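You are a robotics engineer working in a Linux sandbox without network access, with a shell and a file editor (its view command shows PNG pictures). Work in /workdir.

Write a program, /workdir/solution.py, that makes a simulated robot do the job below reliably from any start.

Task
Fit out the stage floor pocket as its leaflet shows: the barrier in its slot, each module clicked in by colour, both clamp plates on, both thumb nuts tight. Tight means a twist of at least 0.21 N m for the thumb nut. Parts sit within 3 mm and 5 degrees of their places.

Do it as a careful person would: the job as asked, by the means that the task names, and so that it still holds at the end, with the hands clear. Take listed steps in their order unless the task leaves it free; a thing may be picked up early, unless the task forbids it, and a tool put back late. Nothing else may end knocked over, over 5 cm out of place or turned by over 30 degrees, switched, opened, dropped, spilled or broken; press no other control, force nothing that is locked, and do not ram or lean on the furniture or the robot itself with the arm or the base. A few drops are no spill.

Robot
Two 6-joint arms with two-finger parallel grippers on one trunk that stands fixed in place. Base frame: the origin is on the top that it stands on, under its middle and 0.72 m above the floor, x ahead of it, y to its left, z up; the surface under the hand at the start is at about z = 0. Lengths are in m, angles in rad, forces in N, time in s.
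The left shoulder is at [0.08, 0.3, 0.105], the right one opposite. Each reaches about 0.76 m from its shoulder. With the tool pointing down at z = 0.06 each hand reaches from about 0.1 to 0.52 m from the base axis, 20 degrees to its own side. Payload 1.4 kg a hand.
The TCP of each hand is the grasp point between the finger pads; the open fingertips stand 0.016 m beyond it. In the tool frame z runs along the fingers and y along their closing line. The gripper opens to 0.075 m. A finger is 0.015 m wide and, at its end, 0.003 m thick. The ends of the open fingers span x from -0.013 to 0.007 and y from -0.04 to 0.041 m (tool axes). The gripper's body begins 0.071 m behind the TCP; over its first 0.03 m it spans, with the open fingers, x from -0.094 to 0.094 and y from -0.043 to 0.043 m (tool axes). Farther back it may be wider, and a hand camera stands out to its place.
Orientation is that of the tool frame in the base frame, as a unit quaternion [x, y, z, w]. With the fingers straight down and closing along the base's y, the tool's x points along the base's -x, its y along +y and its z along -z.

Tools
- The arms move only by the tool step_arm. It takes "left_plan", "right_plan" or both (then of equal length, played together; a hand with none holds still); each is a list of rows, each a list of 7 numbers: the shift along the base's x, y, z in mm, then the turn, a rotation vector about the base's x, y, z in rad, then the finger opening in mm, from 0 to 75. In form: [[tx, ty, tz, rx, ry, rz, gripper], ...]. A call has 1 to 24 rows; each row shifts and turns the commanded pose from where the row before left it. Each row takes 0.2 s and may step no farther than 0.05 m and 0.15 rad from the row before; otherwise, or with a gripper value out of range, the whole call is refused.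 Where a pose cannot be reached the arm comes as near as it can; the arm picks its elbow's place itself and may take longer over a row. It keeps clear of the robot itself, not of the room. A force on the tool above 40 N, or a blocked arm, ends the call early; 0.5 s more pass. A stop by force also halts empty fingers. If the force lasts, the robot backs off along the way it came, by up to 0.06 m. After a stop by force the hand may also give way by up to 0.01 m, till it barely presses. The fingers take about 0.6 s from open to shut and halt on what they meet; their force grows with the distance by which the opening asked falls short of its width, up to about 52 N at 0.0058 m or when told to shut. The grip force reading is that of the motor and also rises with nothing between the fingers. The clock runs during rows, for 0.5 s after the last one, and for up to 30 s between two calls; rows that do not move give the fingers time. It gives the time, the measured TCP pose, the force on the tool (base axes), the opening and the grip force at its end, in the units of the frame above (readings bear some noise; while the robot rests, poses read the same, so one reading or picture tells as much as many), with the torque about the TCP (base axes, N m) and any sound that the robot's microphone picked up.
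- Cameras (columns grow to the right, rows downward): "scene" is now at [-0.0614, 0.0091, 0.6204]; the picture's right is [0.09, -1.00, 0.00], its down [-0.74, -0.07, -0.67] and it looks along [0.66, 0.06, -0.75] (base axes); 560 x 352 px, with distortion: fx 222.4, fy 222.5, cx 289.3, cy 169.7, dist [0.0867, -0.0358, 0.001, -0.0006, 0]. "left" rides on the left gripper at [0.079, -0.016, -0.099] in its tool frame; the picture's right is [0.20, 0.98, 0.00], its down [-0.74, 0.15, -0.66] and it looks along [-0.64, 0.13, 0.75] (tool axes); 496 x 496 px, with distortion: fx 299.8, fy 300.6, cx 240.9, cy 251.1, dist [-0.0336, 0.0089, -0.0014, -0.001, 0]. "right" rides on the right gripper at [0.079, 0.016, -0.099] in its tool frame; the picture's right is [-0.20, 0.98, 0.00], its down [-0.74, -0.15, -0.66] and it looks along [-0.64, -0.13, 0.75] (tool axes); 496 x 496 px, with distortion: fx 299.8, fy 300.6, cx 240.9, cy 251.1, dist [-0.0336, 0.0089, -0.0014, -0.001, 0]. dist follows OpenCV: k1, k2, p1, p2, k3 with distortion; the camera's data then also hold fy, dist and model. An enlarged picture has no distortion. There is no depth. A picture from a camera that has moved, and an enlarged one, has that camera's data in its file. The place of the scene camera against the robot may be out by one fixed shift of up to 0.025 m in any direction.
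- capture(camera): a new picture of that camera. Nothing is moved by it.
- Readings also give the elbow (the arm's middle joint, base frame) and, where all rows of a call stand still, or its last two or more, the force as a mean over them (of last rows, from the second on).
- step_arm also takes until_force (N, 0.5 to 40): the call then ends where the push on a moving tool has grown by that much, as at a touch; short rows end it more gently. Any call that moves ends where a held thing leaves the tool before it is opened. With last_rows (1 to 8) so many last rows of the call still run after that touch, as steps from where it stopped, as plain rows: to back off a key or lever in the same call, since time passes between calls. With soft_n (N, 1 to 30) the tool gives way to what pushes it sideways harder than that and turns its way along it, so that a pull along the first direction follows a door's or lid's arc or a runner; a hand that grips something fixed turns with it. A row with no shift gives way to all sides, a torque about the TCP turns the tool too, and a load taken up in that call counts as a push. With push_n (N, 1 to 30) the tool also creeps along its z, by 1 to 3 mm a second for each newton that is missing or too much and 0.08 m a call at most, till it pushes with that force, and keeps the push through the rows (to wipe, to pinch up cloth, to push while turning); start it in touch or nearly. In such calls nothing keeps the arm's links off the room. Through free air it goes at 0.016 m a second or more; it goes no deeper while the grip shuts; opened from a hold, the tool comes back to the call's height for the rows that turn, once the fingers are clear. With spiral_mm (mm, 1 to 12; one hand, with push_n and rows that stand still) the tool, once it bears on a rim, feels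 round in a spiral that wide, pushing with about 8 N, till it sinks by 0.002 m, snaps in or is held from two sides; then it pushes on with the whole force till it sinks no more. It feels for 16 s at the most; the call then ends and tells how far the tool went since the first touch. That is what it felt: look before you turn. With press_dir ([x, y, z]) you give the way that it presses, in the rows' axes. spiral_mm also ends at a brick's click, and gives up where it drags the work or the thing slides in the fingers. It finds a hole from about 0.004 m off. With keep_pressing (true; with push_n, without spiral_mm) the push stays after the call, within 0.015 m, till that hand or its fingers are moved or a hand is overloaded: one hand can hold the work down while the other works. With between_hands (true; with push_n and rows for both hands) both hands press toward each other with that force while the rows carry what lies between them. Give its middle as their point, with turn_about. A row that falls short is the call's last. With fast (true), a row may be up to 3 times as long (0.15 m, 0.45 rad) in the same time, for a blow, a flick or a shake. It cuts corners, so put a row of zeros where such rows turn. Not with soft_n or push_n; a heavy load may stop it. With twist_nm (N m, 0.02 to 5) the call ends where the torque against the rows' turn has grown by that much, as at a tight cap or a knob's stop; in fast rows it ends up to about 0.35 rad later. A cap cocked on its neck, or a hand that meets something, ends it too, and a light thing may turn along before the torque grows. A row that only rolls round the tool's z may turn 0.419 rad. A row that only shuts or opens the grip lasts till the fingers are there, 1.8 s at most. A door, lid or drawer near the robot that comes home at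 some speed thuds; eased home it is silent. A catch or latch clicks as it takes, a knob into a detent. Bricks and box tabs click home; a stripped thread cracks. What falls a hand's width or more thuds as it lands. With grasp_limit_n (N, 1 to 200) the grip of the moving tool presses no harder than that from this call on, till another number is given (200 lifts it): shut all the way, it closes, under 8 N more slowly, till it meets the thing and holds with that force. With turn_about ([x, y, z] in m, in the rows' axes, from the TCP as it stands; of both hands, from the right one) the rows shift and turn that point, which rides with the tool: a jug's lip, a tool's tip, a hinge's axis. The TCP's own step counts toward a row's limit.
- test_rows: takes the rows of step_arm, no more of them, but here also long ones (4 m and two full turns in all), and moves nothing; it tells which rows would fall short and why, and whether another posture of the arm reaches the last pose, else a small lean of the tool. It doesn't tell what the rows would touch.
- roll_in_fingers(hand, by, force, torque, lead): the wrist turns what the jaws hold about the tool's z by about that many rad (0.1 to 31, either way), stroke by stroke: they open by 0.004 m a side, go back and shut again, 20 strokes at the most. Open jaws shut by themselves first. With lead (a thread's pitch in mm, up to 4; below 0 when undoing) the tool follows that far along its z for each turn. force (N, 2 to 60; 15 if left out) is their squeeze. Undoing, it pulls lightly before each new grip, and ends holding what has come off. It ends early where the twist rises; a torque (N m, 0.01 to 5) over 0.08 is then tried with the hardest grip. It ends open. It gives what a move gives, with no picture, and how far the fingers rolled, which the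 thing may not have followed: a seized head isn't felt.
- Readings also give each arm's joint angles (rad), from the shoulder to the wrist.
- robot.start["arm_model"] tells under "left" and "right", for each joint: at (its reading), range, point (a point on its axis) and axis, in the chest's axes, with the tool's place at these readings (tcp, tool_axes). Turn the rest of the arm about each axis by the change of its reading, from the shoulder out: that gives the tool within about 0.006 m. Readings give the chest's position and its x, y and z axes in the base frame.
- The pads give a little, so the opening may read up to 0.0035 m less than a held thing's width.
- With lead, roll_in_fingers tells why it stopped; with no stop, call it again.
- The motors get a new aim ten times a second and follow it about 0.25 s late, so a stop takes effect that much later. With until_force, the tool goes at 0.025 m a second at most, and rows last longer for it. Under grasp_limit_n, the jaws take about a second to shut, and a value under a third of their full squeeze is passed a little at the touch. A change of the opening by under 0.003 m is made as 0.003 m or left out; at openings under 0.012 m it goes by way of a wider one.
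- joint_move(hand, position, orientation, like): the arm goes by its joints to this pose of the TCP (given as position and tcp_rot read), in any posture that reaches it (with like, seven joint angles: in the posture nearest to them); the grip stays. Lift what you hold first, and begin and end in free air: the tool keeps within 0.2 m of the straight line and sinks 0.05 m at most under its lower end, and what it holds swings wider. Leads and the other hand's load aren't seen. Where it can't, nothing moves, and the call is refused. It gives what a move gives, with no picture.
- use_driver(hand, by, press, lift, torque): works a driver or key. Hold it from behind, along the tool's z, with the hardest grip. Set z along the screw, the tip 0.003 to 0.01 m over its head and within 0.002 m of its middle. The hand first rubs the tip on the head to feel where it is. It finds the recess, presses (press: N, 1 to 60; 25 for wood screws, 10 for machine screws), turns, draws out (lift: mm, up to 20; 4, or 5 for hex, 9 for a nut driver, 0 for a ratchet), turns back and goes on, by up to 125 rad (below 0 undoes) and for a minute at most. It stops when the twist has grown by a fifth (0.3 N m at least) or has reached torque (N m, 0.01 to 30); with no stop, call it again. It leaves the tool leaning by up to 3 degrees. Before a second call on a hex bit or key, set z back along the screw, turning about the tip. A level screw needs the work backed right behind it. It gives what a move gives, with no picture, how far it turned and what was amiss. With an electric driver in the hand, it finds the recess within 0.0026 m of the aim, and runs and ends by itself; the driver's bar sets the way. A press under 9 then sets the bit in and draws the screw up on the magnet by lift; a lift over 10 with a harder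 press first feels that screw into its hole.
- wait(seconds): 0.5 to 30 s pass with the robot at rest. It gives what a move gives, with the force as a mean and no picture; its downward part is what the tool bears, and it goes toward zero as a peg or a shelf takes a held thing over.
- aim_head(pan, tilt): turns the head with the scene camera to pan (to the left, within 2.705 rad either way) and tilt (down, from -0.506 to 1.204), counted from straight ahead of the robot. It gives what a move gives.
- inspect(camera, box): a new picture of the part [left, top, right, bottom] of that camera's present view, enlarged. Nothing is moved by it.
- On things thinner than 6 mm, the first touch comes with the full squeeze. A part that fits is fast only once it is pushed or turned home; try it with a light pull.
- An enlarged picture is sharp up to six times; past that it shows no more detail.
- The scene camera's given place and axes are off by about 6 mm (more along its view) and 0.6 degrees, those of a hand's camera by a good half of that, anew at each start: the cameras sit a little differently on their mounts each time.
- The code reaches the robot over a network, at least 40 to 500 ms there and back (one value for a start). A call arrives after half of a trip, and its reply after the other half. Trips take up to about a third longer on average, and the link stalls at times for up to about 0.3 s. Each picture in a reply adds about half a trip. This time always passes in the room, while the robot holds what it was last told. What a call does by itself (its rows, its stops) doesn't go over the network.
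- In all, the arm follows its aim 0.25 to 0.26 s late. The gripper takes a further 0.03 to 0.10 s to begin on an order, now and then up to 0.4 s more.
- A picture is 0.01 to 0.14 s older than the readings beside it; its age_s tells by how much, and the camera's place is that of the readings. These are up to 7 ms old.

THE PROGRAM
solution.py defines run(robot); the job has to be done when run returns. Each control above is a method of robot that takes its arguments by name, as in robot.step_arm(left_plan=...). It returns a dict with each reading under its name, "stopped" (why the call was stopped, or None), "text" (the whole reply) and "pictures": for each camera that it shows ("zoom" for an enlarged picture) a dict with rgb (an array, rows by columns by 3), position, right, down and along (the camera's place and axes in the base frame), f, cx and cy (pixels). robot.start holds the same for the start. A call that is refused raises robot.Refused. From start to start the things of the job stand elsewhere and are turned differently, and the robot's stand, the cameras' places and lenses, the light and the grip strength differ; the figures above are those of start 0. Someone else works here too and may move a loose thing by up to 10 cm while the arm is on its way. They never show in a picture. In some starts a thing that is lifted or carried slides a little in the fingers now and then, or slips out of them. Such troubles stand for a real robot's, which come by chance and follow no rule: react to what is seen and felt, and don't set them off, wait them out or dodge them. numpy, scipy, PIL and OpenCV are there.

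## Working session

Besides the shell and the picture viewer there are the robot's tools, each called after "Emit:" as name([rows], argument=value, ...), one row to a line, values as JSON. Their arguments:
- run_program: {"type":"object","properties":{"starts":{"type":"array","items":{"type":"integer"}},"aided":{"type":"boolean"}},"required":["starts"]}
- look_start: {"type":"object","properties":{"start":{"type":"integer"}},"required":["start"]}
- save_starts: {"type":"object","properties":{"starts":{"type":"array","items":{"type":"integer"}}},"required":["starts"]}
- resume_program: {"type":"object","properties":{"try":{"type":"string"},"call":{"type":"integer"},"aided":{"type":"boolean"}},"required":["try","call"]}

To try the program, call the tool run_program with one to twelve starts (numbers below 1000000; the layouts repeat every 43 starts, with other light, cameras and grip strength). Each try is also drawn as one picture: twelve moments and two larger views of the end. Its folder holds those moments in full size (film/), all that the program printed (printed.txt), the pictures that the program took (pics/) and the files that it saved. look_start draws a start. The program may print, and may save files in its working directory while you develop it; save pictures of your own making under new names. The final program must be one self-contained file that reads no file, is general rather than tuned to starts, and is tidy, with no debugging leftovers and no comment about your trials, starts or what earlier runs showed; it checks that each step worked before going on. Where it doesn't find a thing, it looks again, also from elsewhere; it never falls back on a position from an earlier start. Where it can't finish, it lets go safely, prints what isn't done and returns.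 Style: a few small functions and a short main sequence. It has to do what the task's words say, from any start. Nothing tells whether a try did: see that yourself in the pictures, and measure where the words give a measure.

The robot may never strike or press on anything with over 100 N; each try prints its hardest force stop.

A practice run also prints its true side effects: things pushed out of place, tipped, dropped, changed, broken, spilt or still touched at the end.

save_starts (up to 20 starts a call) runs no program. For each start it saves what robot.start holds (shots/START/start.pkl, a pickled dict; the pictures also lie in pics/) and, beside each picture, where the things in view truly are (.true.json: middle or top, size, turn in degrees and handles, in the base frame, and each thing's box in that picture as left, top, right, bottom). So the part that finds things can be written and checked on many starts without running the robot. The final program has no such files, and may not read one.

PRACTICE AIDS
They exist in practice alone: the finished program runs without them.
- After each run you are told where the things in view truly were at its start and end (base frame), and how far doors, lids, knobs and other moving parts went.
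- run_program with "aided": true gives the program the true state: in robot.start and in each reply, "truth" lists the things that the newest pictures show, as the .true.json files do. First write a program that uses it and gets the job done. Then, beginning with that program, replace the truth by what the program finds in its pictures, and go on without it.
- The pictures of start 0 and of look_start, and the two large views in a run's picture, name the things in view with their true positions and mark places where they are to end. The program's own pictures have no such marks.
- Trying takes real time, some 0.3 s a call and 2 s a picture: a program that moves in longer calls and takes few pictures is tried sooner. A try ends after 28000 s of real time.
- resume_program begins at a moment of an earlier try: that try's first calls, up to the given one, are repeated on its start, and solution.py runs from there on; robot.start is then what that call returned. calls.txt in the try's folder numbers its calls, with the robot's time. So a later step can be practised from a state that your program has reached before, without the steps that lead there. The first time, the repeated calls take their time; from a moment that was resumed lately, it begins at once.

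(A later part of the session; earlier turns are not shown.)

```bash
cd /workdir && cat src/a_geometry.py src/b_parts.py
```

```text
"""Fit out the stage floor pocket: barrier, eight modules, two clamp plates, two thumb nuts.

Lengths are in mm. Poses are 4 x 4 matrices in the pocket's frame unless said otherwise: its origin
is on the table under the pocket's middle, x runs along it to the right, y away from the yellow edge.
The head camera maps the parts; the hand cameras guide every grip and every fit.
"""
import functools
import itertools
import re

import cv2
import numpy as np
from numpy.linalg import inv, norm
from scipy.optimize import least_squares
from scipy.spatial import ConvexHull, KDTree
from scipy.spatial.transform import Rotation

# ---------------------------------------------------------------- geometry

X, Y, Z = np.eye(3)
DEG = np.pi / 180


class Trouble(Exception):
    """A step did not work out."""


def pose(place=(0, 0, 0), turn=(0, 0, 0)):
    T = np.eye(4)
    T[:3, :3] = cv2.Rodrigues(np.array(turn, float))[0]
    T[:3, 3] = place
    return T


def turn_of(T):
    return Rotation.from_matrix(T[:3, :3]).as_rotvec()


def turn_about(point, turn):
    return pose(point, turn) @ pose(-np.asarray(point, float))


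def carry(T, points):
    return np.asarray(points, float) @ T[:3, :3].T + T[:3, 3]


def change(A, B):
    """Shift and turn that take pose A to pose B, in the axes both are given in."""
    return np.r_[B[:3, 3] - A[:3, 3], turn_of(B @ inv(A))]


def moved(T, step):
    return pose(step[:3]) @ turn_about(T[:3, 3], step[3:]) @ T


def raised(T, height):
    return pose(height * Z) @ T


def unit(v):
    return v / (norm(v, axis=-1, keepdims=True) + 1e-12)


def dot(a, b):
    return (a * b).sum(-1)


class Solid:
    """The convex hull of some corners, which may also offer edges for the cameras to match."""

    def __init__(self, corners, edges=None):
        self.corners = np.array(corners, float)
        self.planes = np.unique(ConvexHull(self.corners).equations.round(5), axis=0)
        self.edges = edges

    def distance(self, points):
        return (points @ self.planes[:, :3].T + self.planes[:, 3]).max(-1)

    def hides(self, eye, points, shrink):
        start = self.planes[:, :3] @ eye + self.planes[:, 3] + shrink
        rate = (points - eye) @ self.planes[:, :3].T + 1e-9
        cut = -start / rate
        return np.where(rate < 0, cut, 0).max(1) < np.where(rate > 0, cut, 1).min(1).clip(max=1)

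    def probes(self, step):
        """Points on the edges and diagonals, for testing against other solids."""
        pairs = itertools.combinations(self.corners, 2)
        points = np.vstack([np.linspace(a, b, int(norm(a - b) / step) + 2) for a, b in pairs])
        points = points[self.distance(points) > -0.1]
        return points[np.unique((points / (step / 2)).round(), axis=0, return_index=True)[1]]


def line(a, b, step=3.0):
    """Edge samples from a to b, as rows of a point and a direction."""
    a, b = np.array(a, float), np.array(b, float)
    count = max(int(norm(b - a) / step), 1)
    share = (np.arange(count) + 0.5) / count
    return np.c_[a + share[:, None] * (b - a), np.tile(unit(b - a), (count, 1))]


def chain(points, step=3.0):
    return np.vstack([line(a, b, step) for a, b in zip(points, points[1:])])


def circle(x, y, z, radius, count=24):
    angle = np.linspace(0, 2 * np.pi, count + 1)
    return np.c_[x + radius * np.cos(angle), y + radius * np.sin(angle), np.full(count + 1, z)]


def ring(x, y, z, radius, count=24):
    return chain(circle(x, y, z, radius / np.cos(np.pi / count), count), 99)


def oblong(x, y, z, width, depth):
    signs = (-1, -1), (1, -1), (1, 1), (-1, 1), (-1, -1)
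    return np.array([(x + a * width / 2, y + b * depth / 2, z) for a, b in signs])


def box(low, high, rounding=None, step=3.0):
    """A box; given the rounding of its edges, these are matched in pictures."""
    middle, half = np.add(high, low) / 2, np.subtract(high, low) / 2

    def edges(eye):
        found = []
        for along, first, second in (X, Y, Z), (Y, Z, X), (Z, X, Y):
            for a, b in itertools.product((first, -first), (second, -second)):
                spine = middle + (a + b) * (half - rounding)
                fronts = [(eye - spine) @ face > 0 for face in (a, b)]
                if any(fronts):
                    out = unit(a + b if all(fronts) else np.cross(along, eye - spine))
                    at = spine + rounding * out * np.sign(out @ (a + b))
                    found.append(line(at - along * (half - rounding), at + along * (half - rounding), step))
        return np.vstack(found) if found else np.zeros((0, 6))

    signs = np.array(list(itertools.product((-1, 1), repeat=3)))
    cuts = 0.6 * rounding * (1 - np.eye(3)) if rounding else [0]
    return Solid(np.vstack([middle + signs * (half - cut) for cut in cuts]), None if rounding is None else edges)


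def rod(x, y, low, high, radius, matched=False):
    """An upright cylinder; if matched, its flanks and its upper rim are matched in pictures."""
    def edges(eye):
        toward = np.r_[eye[:2] - (x, y), 0]
        near = min(radius / (norm(toward) + 1e-9), 1)
        sides = [radius * (near * unit(toward) + s * np.sqrt(1 - near ** 2) * np.cross(Z, unit(toward)))
                 for s in (-1, 1)]
        flanks = [line(side + (x, y, low), side + (x, y, high), 2) for side in sides]
        return np.vstack(flanks + [ring(x, y, high, radius)])

    corners = [circle(x, y, z, radius, 12)[1:] for z in (low, high)]
    return Solid(np.vstack(corners), edges if matched else None)


class Shape:
    """Solids with their drawn lines, the flat patches that lack their colour, and sides that are blank."""

    def __init__(self, solids, marks=(), patches=(), blanks=()):
        self.solids, self.marks, self.patches, self.blanks = solids, list(marks), patches, blanks
        self.corners = np.vstack([solid.corners for solid in solids])
        self.middle = (self.corners.min(0) + self.corners.max(0)) / 2
        self.radius = norm(self.corners - self.middle, axis=1).max()
        self.area = ConvexHull(self.corners).area / 4

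    def hides(self, eye, points, shrink=0.6):
        return np.any([solid.hides(eye, points, shrink) for solid in self.solids], axis=0)

    def edges(self, eye):
        found = np.vstack(self.marks + [solid.edges(eye) for solid in self.solids if solid.edges])
        return found[~self.hides(eye, found[:, :3])]

    def distance(self, points):
        return np.min([solid.distance(points) for solid in self.solids], axis=0)

    def probes(self):
        return np.vstack([solid.probes(max(9, self.radius / 14)) for solid in self.solids])
# ---------------------------------------------------------------- the parts and the robot's shape

FLOOR, DECK, SHOULDER, STUD_TOP, ROW = 24, 43.5, 60, 86, 46
COLUMNS = -98, -42, 42, 98
LABELS = {ROW: ("orange", "white", "white", "orange"), -ROW: ("red", "blue", "yellow", "green")}


def star(z, lobe=15.5, dip=12.3):
    angle = np.linspace(0, 2 * np.pi, 61)
    radius = (lobe + dip) / 2 + (lobe - dip) / 2 * np.cos(6 * angle)
    return np.c_[radius * np.cos(angle), radius * np.sin(angle), np.full(61, z)]


STUDS = Shape([rod(0, y, *size) for y in LABELS for size in ((DECK, SHOULDER, 8), (SHOULDER, STUD_TOP, 4))])
POCKET = Shape(
    [box((-135, -80, 3), (135, 80, DECK), 0, 5)] + STUDS.solids,
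    [chain(oblong(0, 0, DECK, 201.6, 5.6), 5), line((-135, -70, DECK), (135, -70, DECK), 5)]
    + [chain(oblong(x, y, DECK, 35.6, 35.6), 4) for x in COLUMNS for y in LABELS]
    + [chain(oblong(x, y, DECK, 32, 12), 4) for x in COLUMNS for y in (-20, 20)])
MODULE = Shape(
    [box((-17, -17, 1.8), (17, 17, 35.8), 1.7, 2.5), box((-15.5, -15.5, 0), (15.5, 15.5, 1.8)),
     rod(0, 0, 35.8, 44.2, 14, True), rod(0, 0, 44.2, 46, 12.2)],
    [chain(oblong(0, 0, 0, 31, 31)), ring(0, 0, 46, 10.5)],
    [(oblong(0, 0, 0, 31, 31), -Z), (circle(0, 0, 46, 10.5), Z)],
    [pose(turn=k * np.pi / 2 * Z) @ pose((17, 0, 19), np.pi / 2 * Y) for k in range(4)])
WHITE_MODULE = Shape(MODULE.solids, MODULE.marks[:1], MODULE.patches[:1], MODULE.blanks)
BARRIER = Shape([box((-100, -2, 0), (100, 2, 42), 0)])
PLATE = Shape([box((-125, -24, 0), (125, 24, 7), 0, 4)],
              [ring(x, 0, 7, 15) for x in COLUMNS] + [ring(0, 0, 7, 4.75, 12)],
              [(circle(x, 0, 7, 14), Z) for x in COLUMNS])
NUT = Shape([rod(0, 0, 0, 18, 14.5)], [chain(star(18), 99), ring(0, 0, 18, 5.2, 16)], [(circle(0, 0, 18, 5.2), Z)])
BLOCK = Shape([box((-60, -20, -6), (60, 20, 14))])
BATTENS = Shape([box((x - 8, -30, -16), (x + 8, 30, 0)) for x in (-72, 72)])
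LEAFLET = Shape([Solid([(x, y, z) for x in (-210, 210) for y, z in ((0, 0), (140, 265), (193, 0))])])

# A finger in the tool's axes, y counted outward from the jaw: its outline, and slices through it.
FINGER_OUTLINE = ((-49.8, 3.2, -32), (-27.6, 1.4, -8), (-7.3, 1, 16), (4.7, 1, 16), (4.7, 3.8, 16),
                  (5.1, 8.5, -12), (5.3, 23.3, -48))
FINGER_SLICES = ((16, -8, 7, 4), (-12, -31, 7, 9), (-48, -66, 7, 24), (-71, -90, 7, 32))
PALM = [box((-94, -45, -98), (10, 45, -71)), rod(-44, 0, -200, -98, 34)]
POST = Shape([rod(-25, 0, 0, 25, 60), rod(-35, 0, 25, 300, 28)])
ARM_FOOT = Shape([box((-38, -100, 0), (38, 100, 4)), rod(0, 0, 0, 140, 42)])
UPPER_ARM = Shape([rod(0, 0, -30, 300, 42)])
FOREARM = Shape([box((-40, -40, 20), (280, 40, 100))])


@functools.lru_cache(None)
def hand_shape(side, gap):
    """Fingers, palm and camera in the tool's frame."""
    fingers = [Solid([(x, s * (gap / 2 + y), z) for z, back, front, thick in pair
                      for x in (back, front) for y in (0, thick)])
               for s in (-1, 1) for pair in zip(FINGER_SLICES, FINGER_SLICES[1:])]
    camera = box((64, -16 * side - 14, -120), (97, -16 * side + 14, -86))
    return Shape(fingers + PALM + [camera])


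class Thing:
    """A shape at a pose."""

    def __init__(self, shape, at):
        self.shape, self.at = shape, at

    def middle(self):
        return carry(self.at, self.shape.middle)


def gap_between(first, second, enough=30):
    """How far two things are apart, up to that much; below zero where they overlap."""
    for a, b in (first, second), (second, first):
        points = carry(inv(b.at) @ a.at, a.shape.probes)
        near = ((points > b.shape.corners.min(0) - enough) & (points < b.shape.corners.max(0) + enough)).all(1)
        if near.any():
            enough = max(min(enough, b.shape.distance(points[near]).min()), -5)
    return enough


def hidden(eye, points, things, shrink=-0.8):
    mask = np.zeros(len(points), bool)
    for thing in things:
        back = inv(thing.at)
        mask |= thing.shape.hides(carry(back, eye), carry(back, points), shrink)
    return mask


class Assembly:
    """Things that are matched to a picture as one."""
    middle = np.zeros(3)

    def __init__(self, things):
        self.things, self.eye, self.found = things, np.zeros(3), None

    def edges(self, eye):
        if norm(eye - self.eye) > 3:
            self.eye, self.found = eye, np.vstack([self.edges_of(thing, eye) for thing in self.things])
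        return self.found

    def edges_of(self, thing, eye):
        edges = thing.shape.edges(carry(inv(thing.at), eye))
        edges = np.c_[carry(thing.at, edges[:, :3]), edges[:, 3:] @ thing.at[:3, :3].T]
        return edges[~hidden(eye, edges[:, :3], [other for other in self.things if other is not thing], 0.3)]


def grip(tips, yaw, pitch, deeper=None):
    """A tool pose, turned and then pitched about its closing line.

    The fingertips reach down to that point, or else pass through it by so much.
    """
    over = 7 * abs(np.sin(pitch * DEG)) if deeper is None else 0
    turned = pose(tips + over * Z, yaw * DEG * Z) @ pose(turn=pitch * DEG * Y)
    return turned @ pose((16 - (deeper or 0)) * Z, np.pi * X)


def either_way(*sizes):
    return sorted({sign * size for size in sizes for sign in (1, -1)})


class Part(Thing):
    """A thing to be fitted.

    rests: how it is laid out, each as (tip in degrees, height above the ground, yaw that repeats it).
    falls: how else it may come to lie. grips: tool poses in its frame by which it can be fitted.
    shifts: those by which it can only be moved. lift: how far above its seat the fitting begins.
    turns: in how many ways it goes into its seat. relief: how well a hand camera tells its height.
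    """
    falls, shifts, stand, relief = [], [], None, 1

    def __init__(self, shape, colour):
        super().__init__(shape, None)
        self.colour, self.seat, self.under, self.tip = colour, None, None, np.zeros(3)

    def __str__(self):
        return f"{self.colour} {type(self).__name__.lower()}"

    def width(self, hold):
        return np.ptp(self.shape.corners @ hold[:3, 1])

    def put(self, at):
        """Note where the part lies, and its stand if it lies on one."""
        self.at = at
        if self.stand and at is not None and abs(at[2, 3] - self.rests[0][1]) < 1:
            self.under = Thing(self.stand, at)


class Barrier(Part):
    rests, falls, stand, lift, turns, relief = [(0, 6, 180)], [(0, 0, 180), (90, 0, 180)], BLOCK, 30, 2, 0.04
    grips = [grip((x, 0, 25), yaw, pitch) for x, yaw in ((45, 0), (-45, 180)) for pitch in (0, 12, -12, 24)]


class Module(Part):
    rests, falls, lift, turns = [(0, 0, 90), (90, 0, 360)], [(180, 0, 90)], 28, 4
    grips = [grip((0, 0, 23), yaw, pitch) for yaw in range(0, 360, 90) for pitch in either_way(0, 9, 18)]
    shifts = ([grip((0, 0, 18), yaw, pitch, 3) for yaw in range(0, 360, 90)
               for pitch in either_way(40, 45, 50, 60, 75, 90, 105, 120, 135)]
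              + [pose(23 * Z, yaw * DEG * Z) @ pose(turn=np.pi / 2 * X) @ grip((0, 0, 0), flip, pitch, 4)
                 for yaw in range(0, 360, 90) for flip in (0, 180) for pitch in either_way(0, 15, 30, 45)])


class Plate(Part):
    rests, falls, stand, lift, turns = [(0, 16, 180)], [(0, 0, 180)], BATTENS, 36, 2
    grips = [grip((0, 0, z), yaw, pitch) for z in (-3, 1.2) for yaw in (0, 180) for pitch in either_way(0, 12, 24)]
    shifts = [grip((x, 0, z), yaw, pitch) for x in either_way(0, 20, 45) for z in (-3, 1.2) for yaw in (0, 180)
              for pitch in either_way(0, 18, 30, 38)]


class Nut(Part):
    rests, falls, lift, turns = [(0, 0, 60)], [(90, 0, 180)], 30, 12
    grips = [grip((0, 0, 6), yaw, pitch) for yaw in range(0, 360, 60) for pitch in either_way(0, 10, 20)]
    shifts = [grip((0, 0, 3), yaw, pitch) for yaw in range(0, 360, 30) for pitch in either_way(30, 38, 45)]
```

```bash
cd /workdir && cat src/c_vision.py src/d_arm.py
```

```text
# ---------------------------------------------------------------- pictures

# Where each paint lies, from glare to shade, in the plane of log(red / green) and log(blue / green).
PAINTS = {"red": ((0.62, -0.05), (0.85, -0.2), (1.5, -0.25)),
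          "orange": ((0.32, -0.2), (0.6, -0.42), (0.8, -0.8), (0.9, -1.8)),
          "yellow": ((0.1, -0.55), (0.3, -1.2), (0.35, -2.5)),
          "green": ((-0.18, -0.15), (-1, -0.55)),
          "blue": ((-0.09, 0.3), (-0.3, 0.55), (-0.8, 0.75)),
          "purple": ((0.13, 0.25), (0.4, 0.8)),
          "grey": ((0, 0), (0.07, -0.1)),
          "wood": ((0.14, -0.23), (0.23, -0.35))}


@functools.lru_cache(None)
def paint_chart(paint):
    """Over that plane: from 1 where this paint is clearly the nearest, to -1 where another is."""
    cells = (np.stack(np.mgrid[:256, :256], -1) - 128) / 50
    tracks = {name: chain(np.c_[track, np.zeros(len(track))], 0.03)[:, :2] for name, track in PAINTS.items()}
    apart = {name: KDTree(track).query(cells)[0] for name, track in tracks.items()}
    own = apart.pop(paint)
    return np.clip((np.min(list(apart.values()), axis=0) - own) / 0.08, -1, 1).astype(np.float32)


class View:
    """A picture, its lens, and the camera's pose: as the robot gives it, and as best known."""

    def __init__(self, picture):
        axes = np.array([picture["right"], picture["down"], picture["along"]]).T
        self.given = pose(np.array(picture["position"]) * 1000, turn_of(axes))
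        self.at = self.given
        self.focal = np.array([picture["f"], picture.get("fy", picture["f"])])
        self.centre = np.array([picture["cx"], picture["cy"]])
        self.distortion = np.array(picture.get("dist", np.zeros(5)), float)
        self.rgb = cv2.GaussianBlur(picture["rgb"].astype(np.float32), (0, 0), 0.7)
        self.size = np.array(self.rgb.shape[1::-1])
        self.tint = np.ones(3)

    def votes(self, colour):
        """For each pixel: from 1 if it shows that colour, to -1 if it does not."""
        if colour in PAINTS:
            logs = np.log(self.rgb / self.tint + 6)
            cells = np.clip((logs[..., ::2] - logs[..., 1:2]) * 50 + 128.5, 0, 255).astype(int)
            return paint_chart(colour)[cells[..., 0], cells[..., 1]]
        light = self.rgb.mean(2)
        light = light / np.median(np.r_[light[self.votes("wood") > 0], 130])
        return np.minimum(self.votes("grey"), 5 * (light - 0.6 if colour == "white" else 0.95 - light)).clip(-1, 1)

    def pixels(self, points):
        local = carry(inv(self.at), points)
        flat = np.clip(local[..., :2] / np.maximum(local[..., 2:], 1), -1.5, 1.5)
        x, y = flat[..., 0], flat[..., 1]
        k1, k2, p1, p2, k3 = self.distortion
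        r = x * x + y * y
        bent = x * k + 2 * p1 * x * y + p2 * (r + 2 * x * x), y * k + 2 * p2 * x * y + p1 * (r + 2 * y * y)
        return np.stack(bent, -1) * self.focal + self.centre

    def on_level(self, pixel, height):
        """The point at that height which the pixel shows."""
        flat = (np.reshape(pixel, (1, 1, 2)) - self.centre) / self.focal
        ray = self.at[:3, :3] @ np.r_[cv2.undistortPoints(flat, np.eye(3), self.distortion).ravel(), 1]
        return self.at[:3, 3] + ray * (height - self.at[2, 3]) / min(ray[2], -0.05)

    def within(self, pixels, margin=3):
        return ((pixels > margin) & (pixels < self.size - 1 - margin)).all(-1)

    def scale(self, point):
        """Pixels to the millimetre at that point."""
        return self.focal[0] / max(carry(inv(self.at), point)[2], 30)


def sample(image, pixels):
    pixels = pixels.astype(np.float32)
    return cv2.remap(image, pixels[..., 0], pixels[..., 1], cv2.INTER_LINEAR, borderMode=cv2.BORDER_REPLICATE)


def polygons(view, shape, at):
    """Pixel outlines of the shape's solids, and of those patches that face the camera."""
    back = inv(view.at) @ at
    solids = []
    for solid in shape.solids:
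        corners = solid.corners if carry(back, solid.corners)[:, 2].min() > 30 else solid.probes(8)
        pixels = view.pixels(carry(at, corners[carry(back, corners)[:, 2] > 10]))
        solids += [cv2.convexHull(pixels.astype(np.float32))[:, 0]] if len(pixels) else []
    eye = inv(back)[:3, 3]
    return solids, [view.pixels(carry(at, rim)) for rim, out in shape.patches if (eye - rim[0]) @ out > 0]


def fill(canvas, outlines, value=1, origin=0, zoom=1):
    for outline in outlines:
        cv2.fillConvexPoly(canvas, ((outline - origin) * zoom * 8).astype(np.int32), value, cv2.LINE_8, 3)
    return canvas


def covered(view, things):
    """The pixels that these things may cover."""
    canvas = (view.rgb.max(2) < 1).astype(np.uint8)
    for thing in things:
        fill(canvas, polygons(view, thing.shape, thing.at)[0])
    return cv2.dilate(canvas, np.ones((5, 5), np.uint8)) > 0


def match_outline(view, votes, shape, at, slide):
    """Slide the shape's silhouette over votes for (1) and against (-1) its colour, up to that far."""
    middle = carry(at, shape.middle)
    zoom = min(1, (20 + shape.radius / 4) / shape.radius / view.scale(middle))
    solids, patches = polygons(view, shape, at)
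    if not solids:
        return Match(at)
    low, high = np.vstack(solids).min(0) - 5 / zoom, np.vstack(solids).max(0) + 5 / zoom
    width, height = np.clip((high - low) * zoom + 1, 1, 400).astype(int)
    whole = fill(np.zeros((height, width), np.float32), solids, 1, low, zoom)
    painted = fill(whole.copy(), patches, 0, low, zoom)
    border = cv2.dilate(whole, np.ones((7, 7), np.uint8)) - whole
    play = int(slide * view.scale(middle) * zoom) + 1
    window = cv2.warpAffine(votes, np.c_[np.eye(2) * zoom, play - low * zoom], (width + 2 * play, height + 2 * play))
    kernel = (painted - 0.5 * border) / float(shape.area * (view.scale(middle) * zoom) ** 2)
    _, score, _, place = cv2.minMaxLoc(cv2.matchTemplate(window, kernel, cv2.TM_CCORR))
    seen_at = view.on_level(view.pixels(middle) + (np.array(place) - play) / zoom, middle[2])
    return Match(pose(seen_at - middle) @ at, score)


def shown_edges(view, shape, at, others):
    """The shape's edge samples that should show: points, pixels, and directions across them."""
    edges = shape.edges(carry(inv(at), view.at[:3, 3]))
    points, ahead = carry(at, edges[:, :3]), carry(at, edges[:, :3] + 0.2 * edges[:, 3:])
    pixels = view.pixels(points)
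    along = unit(view.pixels(ahead) - pixels)
    keep = view.within(pixels) & (carry(inv(view.at), points)[:, 2] > 15)
    keep[keep] = ~hidden(view.at[:3, 3], points[keep], others)
    return points[keep], pixels[keep], along[keep] @ np.array([[0, 1], [-1, 0]])


def steps_across(view, pixels, across, reach):
    """Where, and how strongly, the colour steps within reach across each edge sample."""
    offsets = np.arange(-reach - 1, reach + 1.1, 0.5)
    track = pixels[:, None] + offsets[:, None] * across[:, None]
    along = across[:, None] @ np.array([[0, 1], [-1, 0]])
    profile = sum(sample(view.rgb, track + k * along) for k in (-1.2, 0, 1.2)) / 3
    slope = norm(profile[:, 2:] - profile[:, :-2], axis=2)
    before, here, after = slope[:, :-2], slope[:, 1:-1], slope[:, 2:]
    strength = here / np.sqrt(profile[:, 2:-2].mean(2) + 20)
    place = offsets[2:-2] + 0.25 * (before - after) / np.minimum(before - 2 * here + after, -1e-6)
    return place, np.where((here > before) & (here >= after), np.clip(strength - 0.25, 0, 1), 0)


class Match:
    """A pose fitted to a picture, how well the picture bears it out, and on how many edge samples."""

    def __init__(self, at, support=0.0, count=0):
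        self.at, self.support, self.count = at, support, count


def match_edges(view, shape, guess, doubt, others=(), reach=6, start=None, pivot=None):
    """Fit a pose to the picture's edges. Doubt is the guess's spread: three shifts, three turns."""
    pivot = carry(guess, shape.middle) if pivot is None else pivot
    doubt = np.asarray(doubt, float)
    doubt = np.diag(doubt) if doubt.ndim == 1 else doubt
    prior = inv(doubt @ doubt.T)
    at = guess if start is None else start
    while True:
        points, pixels, across = shown_edges(view, shape, at, others)
        if len(points) < 12:
            return Match(guess)
        place, strength = steps_across(view, pixels, across, reach)
        centre = carry(at @ inv(guess), pivot)
        rate = np.stack([dot(view.pixels(points + 0.1 * axis) - pixels, across) / 0.1 for axis in (X, Y, Z)], 1)
        rate = np.c_[rate, np.cross(points - centre, rate)]
        strayed = np.r_[centre - pivot, turn_of(at @ inv(guess))]
        step, rows = np.zeros(6), np.arange(len(points))
        for width in reach / 2, reach / 3, reach / 4:
            weights = strength * np.exp(-0.5 * ((place - (rate @ step)[:, None]) / width) ** 2)
            best = weights.argmax(1)
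            weight, wanted = weights[rows, best], place[rows, best]
            weighted = rate.T * weight / max(width, 1) ** 2
            step = np.linalg.solve(weighted @ rate + prior, weighted @ wanted - prior @ strayed)
        at = pose(step[:3]) @ turn_about(centre, step[3:]) @ at
        if reach <= 2:
            near = np.abs(wanted - rate @ step) < 1
            return Match(at, np.mean(near * np.minimum(4 * strength[rows, best], 1)), len(points))
        reach = max(round(reach * 0.7), 2)


def seek_edges(view, shape, guess, doubt, others=(), pivot=None):
    """As match_edges, but first trying many poses within the doubt of the guess."""
    pivot = carry(guess, shape.middle) if pivot is None else pivot
    doubt = np.asarray(doubt, float)
    doubt = np.diag(doubt) if doubt.ndim == 1 else doubt
    points, _, across = shown_edges(view, shape, guess, others)
    if len(points) < 12:
        return Match(guess)
    chance = np.random.default_rng(0)
    some = chance.permutation(len(points))[:250]
    sector = np.round(np.arctan2(across[some, 1], across[some, 0]) / np.pi * 8).astype(int) % 8
    tone = np.sqrt(view.rgb + 4)
    dx, dy = cv2.Sobel(tone, -1, 1, 0) / 8, cv2.Sobel(tone, -1, 0, 1) / 8
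    slopes = np.minimum([norm(dx * np.cos(a) + dy * np.sin(a), axis=2)
                         for a in np.arange(8, dtype=np.float32) * np.pi / 8], 0.8)
    slopes = np.maximum(slopes - 0.7 * np.roll(slopes, 4, 0) - 0.04, 0)
    trials = chance.normal(size=(2500, 6)) @ doubt.T
    for blur, spread in (4, 0.35), (3, 0.2), (2.5, 0.1), (1.5, 0):
        maps = np.array([cv2.GaussianBlur(slope, (0, 0), blur) for slope in slopes])
        turns = Rotation.from_rotvec(trials[:, 3:]).as_matrix().transpose(0, 2, 1)
        pixels = view.pixels((points[some] - pivot) @ turns + pivot + trials[:, None, :3])
        column, row = np.clip(pixels.round(), 0, view.size - 1).astype(int).transpose(2, 0, 1)
        score = (maps[sector, row, column] * view.within(pixels)).mean(1)
        best = trials[np.argsort(-score)[:12]]
        trials = np.vstack([best, np.repeat(best, 70, 0) + spread * chance.normal(size=(840, 6)) @ doubt.T])
    start = pose(best[0, :3]) @ turn_about(pivot, best[0, 3:]) @ guess
    return match_edges(view, shape, guess, 2 * doubt, others, 4, start, pivot)


def find_pocket(view, middle, reach, yaws):
    """The pocket's pose in the view's frame, by matching a drawing of it to the levelled picture."""
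    cell, size = 4, 100
    steps = np.arange(-reach - 200, reach + 200, cell)
    grid = np.stack(np.meshgrid(middle[0] + steps, middle[1] + steps, [DECK], indexing="ij"), -1)
    level = sample(cv2.GaussianBlur(view.rgb, (0, 0), 0.6), view.pixels(grid[:, :, 0]))
    paints = {"orange": (235, 120, 50), "white": (240, 240, 240), "red": (200, 50, 45),
              "blue": (50, 90, 190), "yellow": (235, 205, 60), "green": (50, 145, 75)}
    drawing = [((0, 0, 270, 160), (150, 150, 150)), ((0, -75, 270, 10), paints["yellow"]), ((0, 0, 200, 5), (40,) * 3)]
    for y, colours in LABELS.items():
        for x, colour in zip(COLUMNS, colours):
            drawing += [((x, y, 36, 36), (55,) * 3), ((x, np.sign(y) * 20, 32, 12), paints[colour])]
    contrast = np.array([[0.33, 0.8, 0.5], [0.33, -0.8, 0.5], [0.33, 0, -1]], np.float32)
    found = []
    for yaw in yaws:
        template = np.full((size, size, 3), (190, 155, 105), np.uint8)
        for (x, y, width, depth), paint in drawing:
            corners = carry(pose(turn=yaw * Z), oblong(x, y, 0, width, depth))[:, 1::-1] / cell + size // 2
            cv2.fillConvexPoly(template, (corners * 16).astype(np.int32), paint, cv2.LINE_8, 4)
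        fine = [cv2.GaussianBlur(a, (0, 0), 1) - cv2.GaussianBlur(a, (0, 0), 6)
                for a in (level @ contrast, template.astype(np.float32) @ contrast)]
        _, score, _, (column, row) = cv2.minMaxLoc(cv2.matchTemplate(*fine, cv2.TM_CCOEFF_NORMED))
        found.append((score, yaw, *grid[row + size // 2, column + size // 2, 0, :2]))
    score, yaw, x, y = max(found)
    return Match(pose((x, y, 0), yaw * Z), score)


def stitch(tiles):
    """One picture from enlarged parts of the same view; black where none of them reaches."""
    focal = tiles[0]["f"]
    spans = [(np.array([(0, 0), tile["rgb"].shape[1::-1]]) - (tile["cx"], tile["cy"])) * focal / tile["f"]
             for tile in tiles]
    low, high = np.min(spans, (0, 1)), np.max(spans, (0, 1))
    width, height = (high - low).astype(int)
    canvas = np.zeros((height, width, 3), np.uint8)
    for tile, span in zip(tiles, spans):
        warp = np.c_[np.eye(2) * focal / tile["f"], span[0] - low]
        cv2.warpAffine(tile["rgb"], warp, (width, height), canvas, cv2.INTER_CUBIC, cv2.BORDER_TRANSPARENT)
    return dict(tiles[0], rgb=canvas, cx=-low[0], cy=-low[1])
# ---------------------------------------------------------------- the arms

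SIDES = {"left": 1, "right": -1}
LOW = np.array([-2.4, -1.3, 0.7, -1.45, 0.15, -2.0])
HIGH = np.array([1.5, 1.9, 2.95, 1.485, 2.99, 2.0])
FRICTION = np.array([0.38, 1.1, 1.05, 1.05, 1.05, 0.85]) * DEG
STIFFNESS = np.array([80, 80, 80, 80, 12, 12]) * 1000.0
OFFSET_DOUBT = np.r_[15, 15, np.full(6, 2.5 * DEG)]
PLAY_DOUBT = np.r_[1, 1, 1, np.full(3, 0.3 * DEG)]
PARKED = np.array([-1.95, 0.15, 1.55, 1.42, np.pi / 2, 0])


def links(side, q):
    """The frames of shoulder, elbow, wrist and tool in the robot's base frame."""
    shoulder = pose((60, 300 * side, 0), -side * q[0] * Z) @ pose((20, 0, 105), q[1] * Y)
    elbow = shoulder @ pose((0, 0, 264), (q[2] - np.pi / 2) * Y)
    wrist = elbow @ pose((245, 0, 60), q[3] * Y)
    flange = wrist @ pose((74, 0, 0), side * (q[4] - np.pi / 2) * Z) @ pose((166.4, 0, 0), -side * q[5] * X)
    return shoulder, elbow, wrist, flange @ pose((0, 0, -44), np.pi / 2 * Y)


def joints_for(side, T):
    """The joint angles for one or many tool poses in the base frame, whatever the joints' limits."""
    x, y, z, place = (T[..., :3, k] for k in range(4))
    wrist = place - 44 * x - 166.4 * z - (60, 300 * side, 105)
    yaw = np.arctan2(wrist[..., 1], wrist[..., 0])
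    out = np.stack([np.cos(yaw), np.sin(yaw), 0 * yaw], -1)
    pitch = np.arctan2(-z[..., 2], dot(z, out))
    up = out * np.sin(pitch)[..., None] + Z * np.cos(pitch)[..., None]
    far, high = dot(wrist, out) - 20 - 74 * np.cos(pitch), wrist[..., 2] + 74 * np.sin(pitch)
    forearm = np.hypot(245, 60)
    bend = np.arccos(np.clip((far ** 2 + high ** 2 - 264 ** 2 - forearm ** 2) / (2 * 264 * forearm), -1, 1))
    shoulder = np.arctan2(far, high) - np.arctan2(forearm * np.sin(bend), 264 + forearm * np.cos(bend))
    elbow = bend + np.arctan2(60, 245)
    lean = np.arcsin(np.clip(dot(z, np.cross(Z, out)), -1, 1))
    return np.stack([-side * yaw, shoulder, elbow, pitch - shoulder - elbow + np.pi / 2,
                     np.pi / 2 + side * lean, -side * np.arctan2(dot(y, up), -dot(x, up))], -1)


class Arm:
    """One arm: moves it against its joints' friction, and knows where its hand truly is."""

    def __init__(self, robot, name, base):
        self.robot, self.name, self.side = robot, name, SIDES[name]
        self.base = self.rough_base = base
        self.sightings, self.spread = [], np.diag(OFFSET_DOUBT ** 2)
        self.offset, self.play, self.lead, self.lean = np.zeros((4, 6))
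        self.opening, self.held, self.grasp, self.heard = 75, None, None, ""
        self.read(robot.start)
        self.given_mount = inv(self.as_read(self.q)) @ View(robot.start["pictures"][name]).given
        self.mount, self.tint = self.given_mount, np.ones(3)

    def as_read(self, q):
        return links(self.side, q)[-1]

    def tool(self, q=None):
        return self.base @ self.as_read((self.q if q is None else q) + self.offset + self.play)

    def carried(self):
        return self.tool() @ self.grasp

    def solve(self, tool):
        return joints_for(self.side, inv(self.base) @ tool) - self.offset - self.play

    def reach(self, tool):
        """As solve, but where the wrist's range ends the tool leans outward about its TCP."""
        axis = unit(np.cross(tool[:3, 3] - self.foot(), Z))
        for lean in np.arange(0, 70, 1.5) * DEG:
            q = self.solve(turn_about(tool[:3, 3], lean * axis) @ tool)
            if q[3] <= HIGH[3] and q[2] >= LOW[2]:
                break
        return np.clip(q, LOW, HIGH)

    def foot(self):
        return carry(self.base, (60, 300 * self.side, 0))

    def fixtures(self):
        feet = [Thing(ARM_FOOT, self.base @ pose((60, 300 * side, 0))) for side in SIDES.values()]
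        return feet + [Thing(POST, self.base)]

    def read(self, reply):
        q = np.delete(reply[self.name + "_joint angles"], 2)
        place = self.as_read(q)[:3, 3]
        rate = np.array([self.as_read(q + 1e-4 * e)[:3, 3] - place for e in np.eye(6)]).T / 1e-4
        miss = np.array(reply[self.name + "_position"]) * 1000 - place
        self.q = q + rate.T @ np.linalg.solve(rate @ rate.T + 1e4 * np.eye(3), miss)
        self.gap = reply[self.name + "_finger_gap"] * 1000
        self.force = self.base[:3, :3] @ reply[self.name + "_contact_force"]  #dev
        self.moment = self.base[:3, :3] @ reply[self.name + "_moment"]  #dev
        self.reply, self.heard = reply, self.heard + str(reply.get("heard", ""))

    def rows(self, aims):
        poses = [self.as_read(q) for q in [self.q + self.lead] + list(aims)]
        return [[*map(float, change(a, b)), float(self.opening)] for a, b in zip(poses, poses[1:])]

    def refusals(self, path):
        """The places in a path of up to 24 postures at which the robot would keep from meeting itself."""
        reply = self.robot.test_rows(**{self.name + "_plan": self.rows(path)})
        short = str(reply.get(self.name + " hand would fall short", ""))
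        return [int(row) - 1 for row in re.findall(r"\d+", short.split("(")[0])]

    def send(self, aims, rests=0, **options):
        """Take the commanded joint angles through the aims; tells whether all rows were run."""
        steps = [self.q + self.lead]
        start = self.q  #dev
        for goal in aims:
            step = change(self.as_read(steps[-1]), self.as_read(goal))
            count = int(max(norm(step[:3]) / 40, norm(step[3:]) / 0.13, np.abs(goal - steps[-1]).max() / 0.13)) + 1
            steps += list(np.linspace(steps[-1], goal, count + 1)[1:])
        rows = self.rows(steps[1:] + steps[-1:] * rests)
        for first in range(0, len(rows), 24):
            self.read(self.robot.step_arm(**{self.name + "_plan": rows[first:first + 24]}, **options))
            note("call", self, start, steps[-1], len(rows), options)  #dev
            if self.reply["stopped"] or any("reach" in key for key in self.reply):
                self.lead = np.zeros(6)
                return False
        self.lead = steps[-1] - self.q
        return True

    def follow(self, path, rests=1, push=None, **options):
        """Take the joints themselves along the path, leading each by what its friction holds back.

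        With a push (N), the hand is taken to be in touch, and comes to press so by the path's end.
        """
        q, lead, aims = self.q, np.clip(self.lead - self.lean, -FRICTION, FRICTION), []
        lean = np.zeros(6) if push is None else self.lean_for(path[-1], push)
        for goal, share in zip(path, np.linspace(0, 1, len(path) + 1)[1:]):
            moving = np.abs(goal - q) > 0.1 * DEG
            lead = np.where(moving, np.sign(goal - q) * FRICTION, lead)
            q = np.where(moving, goal, q)
            aims.append(q + lead + self.lean + share * (lean - self.lean))
        done = self.send(aims, rests, **options)
        if done and push is None:
            self.lead = np.clip((self.lead + lead) / 2, -FRICTION, FRICTION)
        self.lean = lean * done
        return done

    def go(self, *tools, step=8, **options):
        """Move the tool in straight lines through these poses."""
        path = []
        for start, end in zip((self.tool(),) + tools, tools):
            path += straight(self, start, end, step)
        return self.follow(path, **options)

    def bring(self, *places, **options):
        """Move what the hand holds through these poses."""
        return self.go(*(at @ inv(self.grasp) for at in places), **options)

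    def open(self, width):
        self.opening = float(np.clip(width, 0, 75))
        self.send([], 2)

    def lean_for(self, q, force):
        """How far the joints' aims must lie beyond q to press so with the fingertips, or with what they hold."""
        point = carry(self.grasp, self.held.tip) if self.held else 16 * Z
        rate = np.array([carry(self.tool(q + 1e-4 * e) - self.tool(q), point) for e in np.eye(6)]) / 1e-4
        return rate @ force / STIFFNESS

    def relax(self):
        """Stop pressing."""
        self.send([self.q + self.lead / 2, self.q], 1)
        self.lean = np.zeros(6)

    def capture(self, box=None):
        """A picture from the hand camera, placed by the arm's readings at that moment."""
        reply = self.robot.inspect(camera=self.name, box=box) if box else self.robot.capture(camera=self.name)
        view = View(reply["pictures"]["zoom" if box else self.name])
        q = joints_for(self.side, view.given @ inv(self.given_mount))
        self.lead, self.q, self.heard = self.lead + self.q - q, q, self.heard + str(reply.get("heard", ""))
        view.at, view.tint = self.tool() @ self.mount, self.tint
        note("view", self, reply)  #dev
        return view

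    def body(self):
        """The hand as it stands in its own camera's way."""
        return Thing(Shape(hand_shape(self.side, round(self.gap)).solids[:-1]), self.tool())

    def limbs(self):
        shoulder, elbow = links(self.side, self.q + self.offset)[:2]
        return [Thing(UPPER_ARM, self.base @ shoulder), Thing(FOREARM, self.base @ elbow), self.body()]

    def camera_if(self, errors, q):
        return pose((*errors[:2], 0)) @ self.rough_base @ self.as_read(q + errors[2:]) @ self.mount

    def errors(self):
        return np.r_[(self.base - self.rough_base)[:2, 3], self.offset]

    def doubt(self):
        """How far the camera's pose may be out, as the root of its covariance."""
        errors = self.errors()
        rate = np.array([change(self.camera_if(errors, self.q), self.camera_if(errors + 1e-4 * e, self.q))
                         for e in np.eye(8)]).T / 1e-4
        return np.linalg.cholesky(rate @ self.spread @ rate.T + np.diag(PLAY_DOUBT ** 2))

    def learn(self, camera):
        """Take the camera's true pose: refit the joints' offsets to all such poses, and call the rest play."""
        self.sightings = [(q, at) for q, at in self.sightings if np.abs(q - self.q).max() > 0.25][-20:]
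        self.sightings.append((self.q, camera))

        def misses(errors):
            return np.concatenate([errors / OFFSET_DOUBT] + [
                change(self.camera_if(errors, q), at) / PLAY_DOUBT for q, at in self.sightings])

        fit = least_squares(misses, self.errors(), x_scale=OFFSET_DOUBT, loss="soft_l1", f_scale=2, max_nfev=8)
        self.base, self.offset = pose((*fit.x[:2], 0)) @ self.rough_base, fit.x[2:]
        self.spread = inv(fit.jac.T @ fit.jac)

    def trust(self, camera):
        self.play = joints_for(self.side, inv(self.base) @ camera @ inv(self.mount)) - self.q - self.offset

    def find_mount(self):
        """Find where the camera truly sits on the hand, from the outline of the open fingers."""
        view = self.capture()
        view.at = self.given_mount
        outline = [chain((np.add(FINGER_OUTLINE, (0, self.gap / 2, 0)) * (1, s, 1)), 2) for s in (-1, 1)]
        doubt = np.kron(np.eye(2), view.at[:3, :3]) * (2.5, 2.5, 4.5, 0.003, 0.003, 0.003)
        found = seek_edges(view, Shape(PALM, outline), np.eye(4), doubt, pivot=view.at[:3, 3])
        note("mount", self.name, found.support, change(self.given_mount, inv(found.at) @ self.given_mount))  #dev
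        if found.support > 0.6:
            self.mount = inv(found.at) @ self.given_mount
        return found.support > 0.6
```

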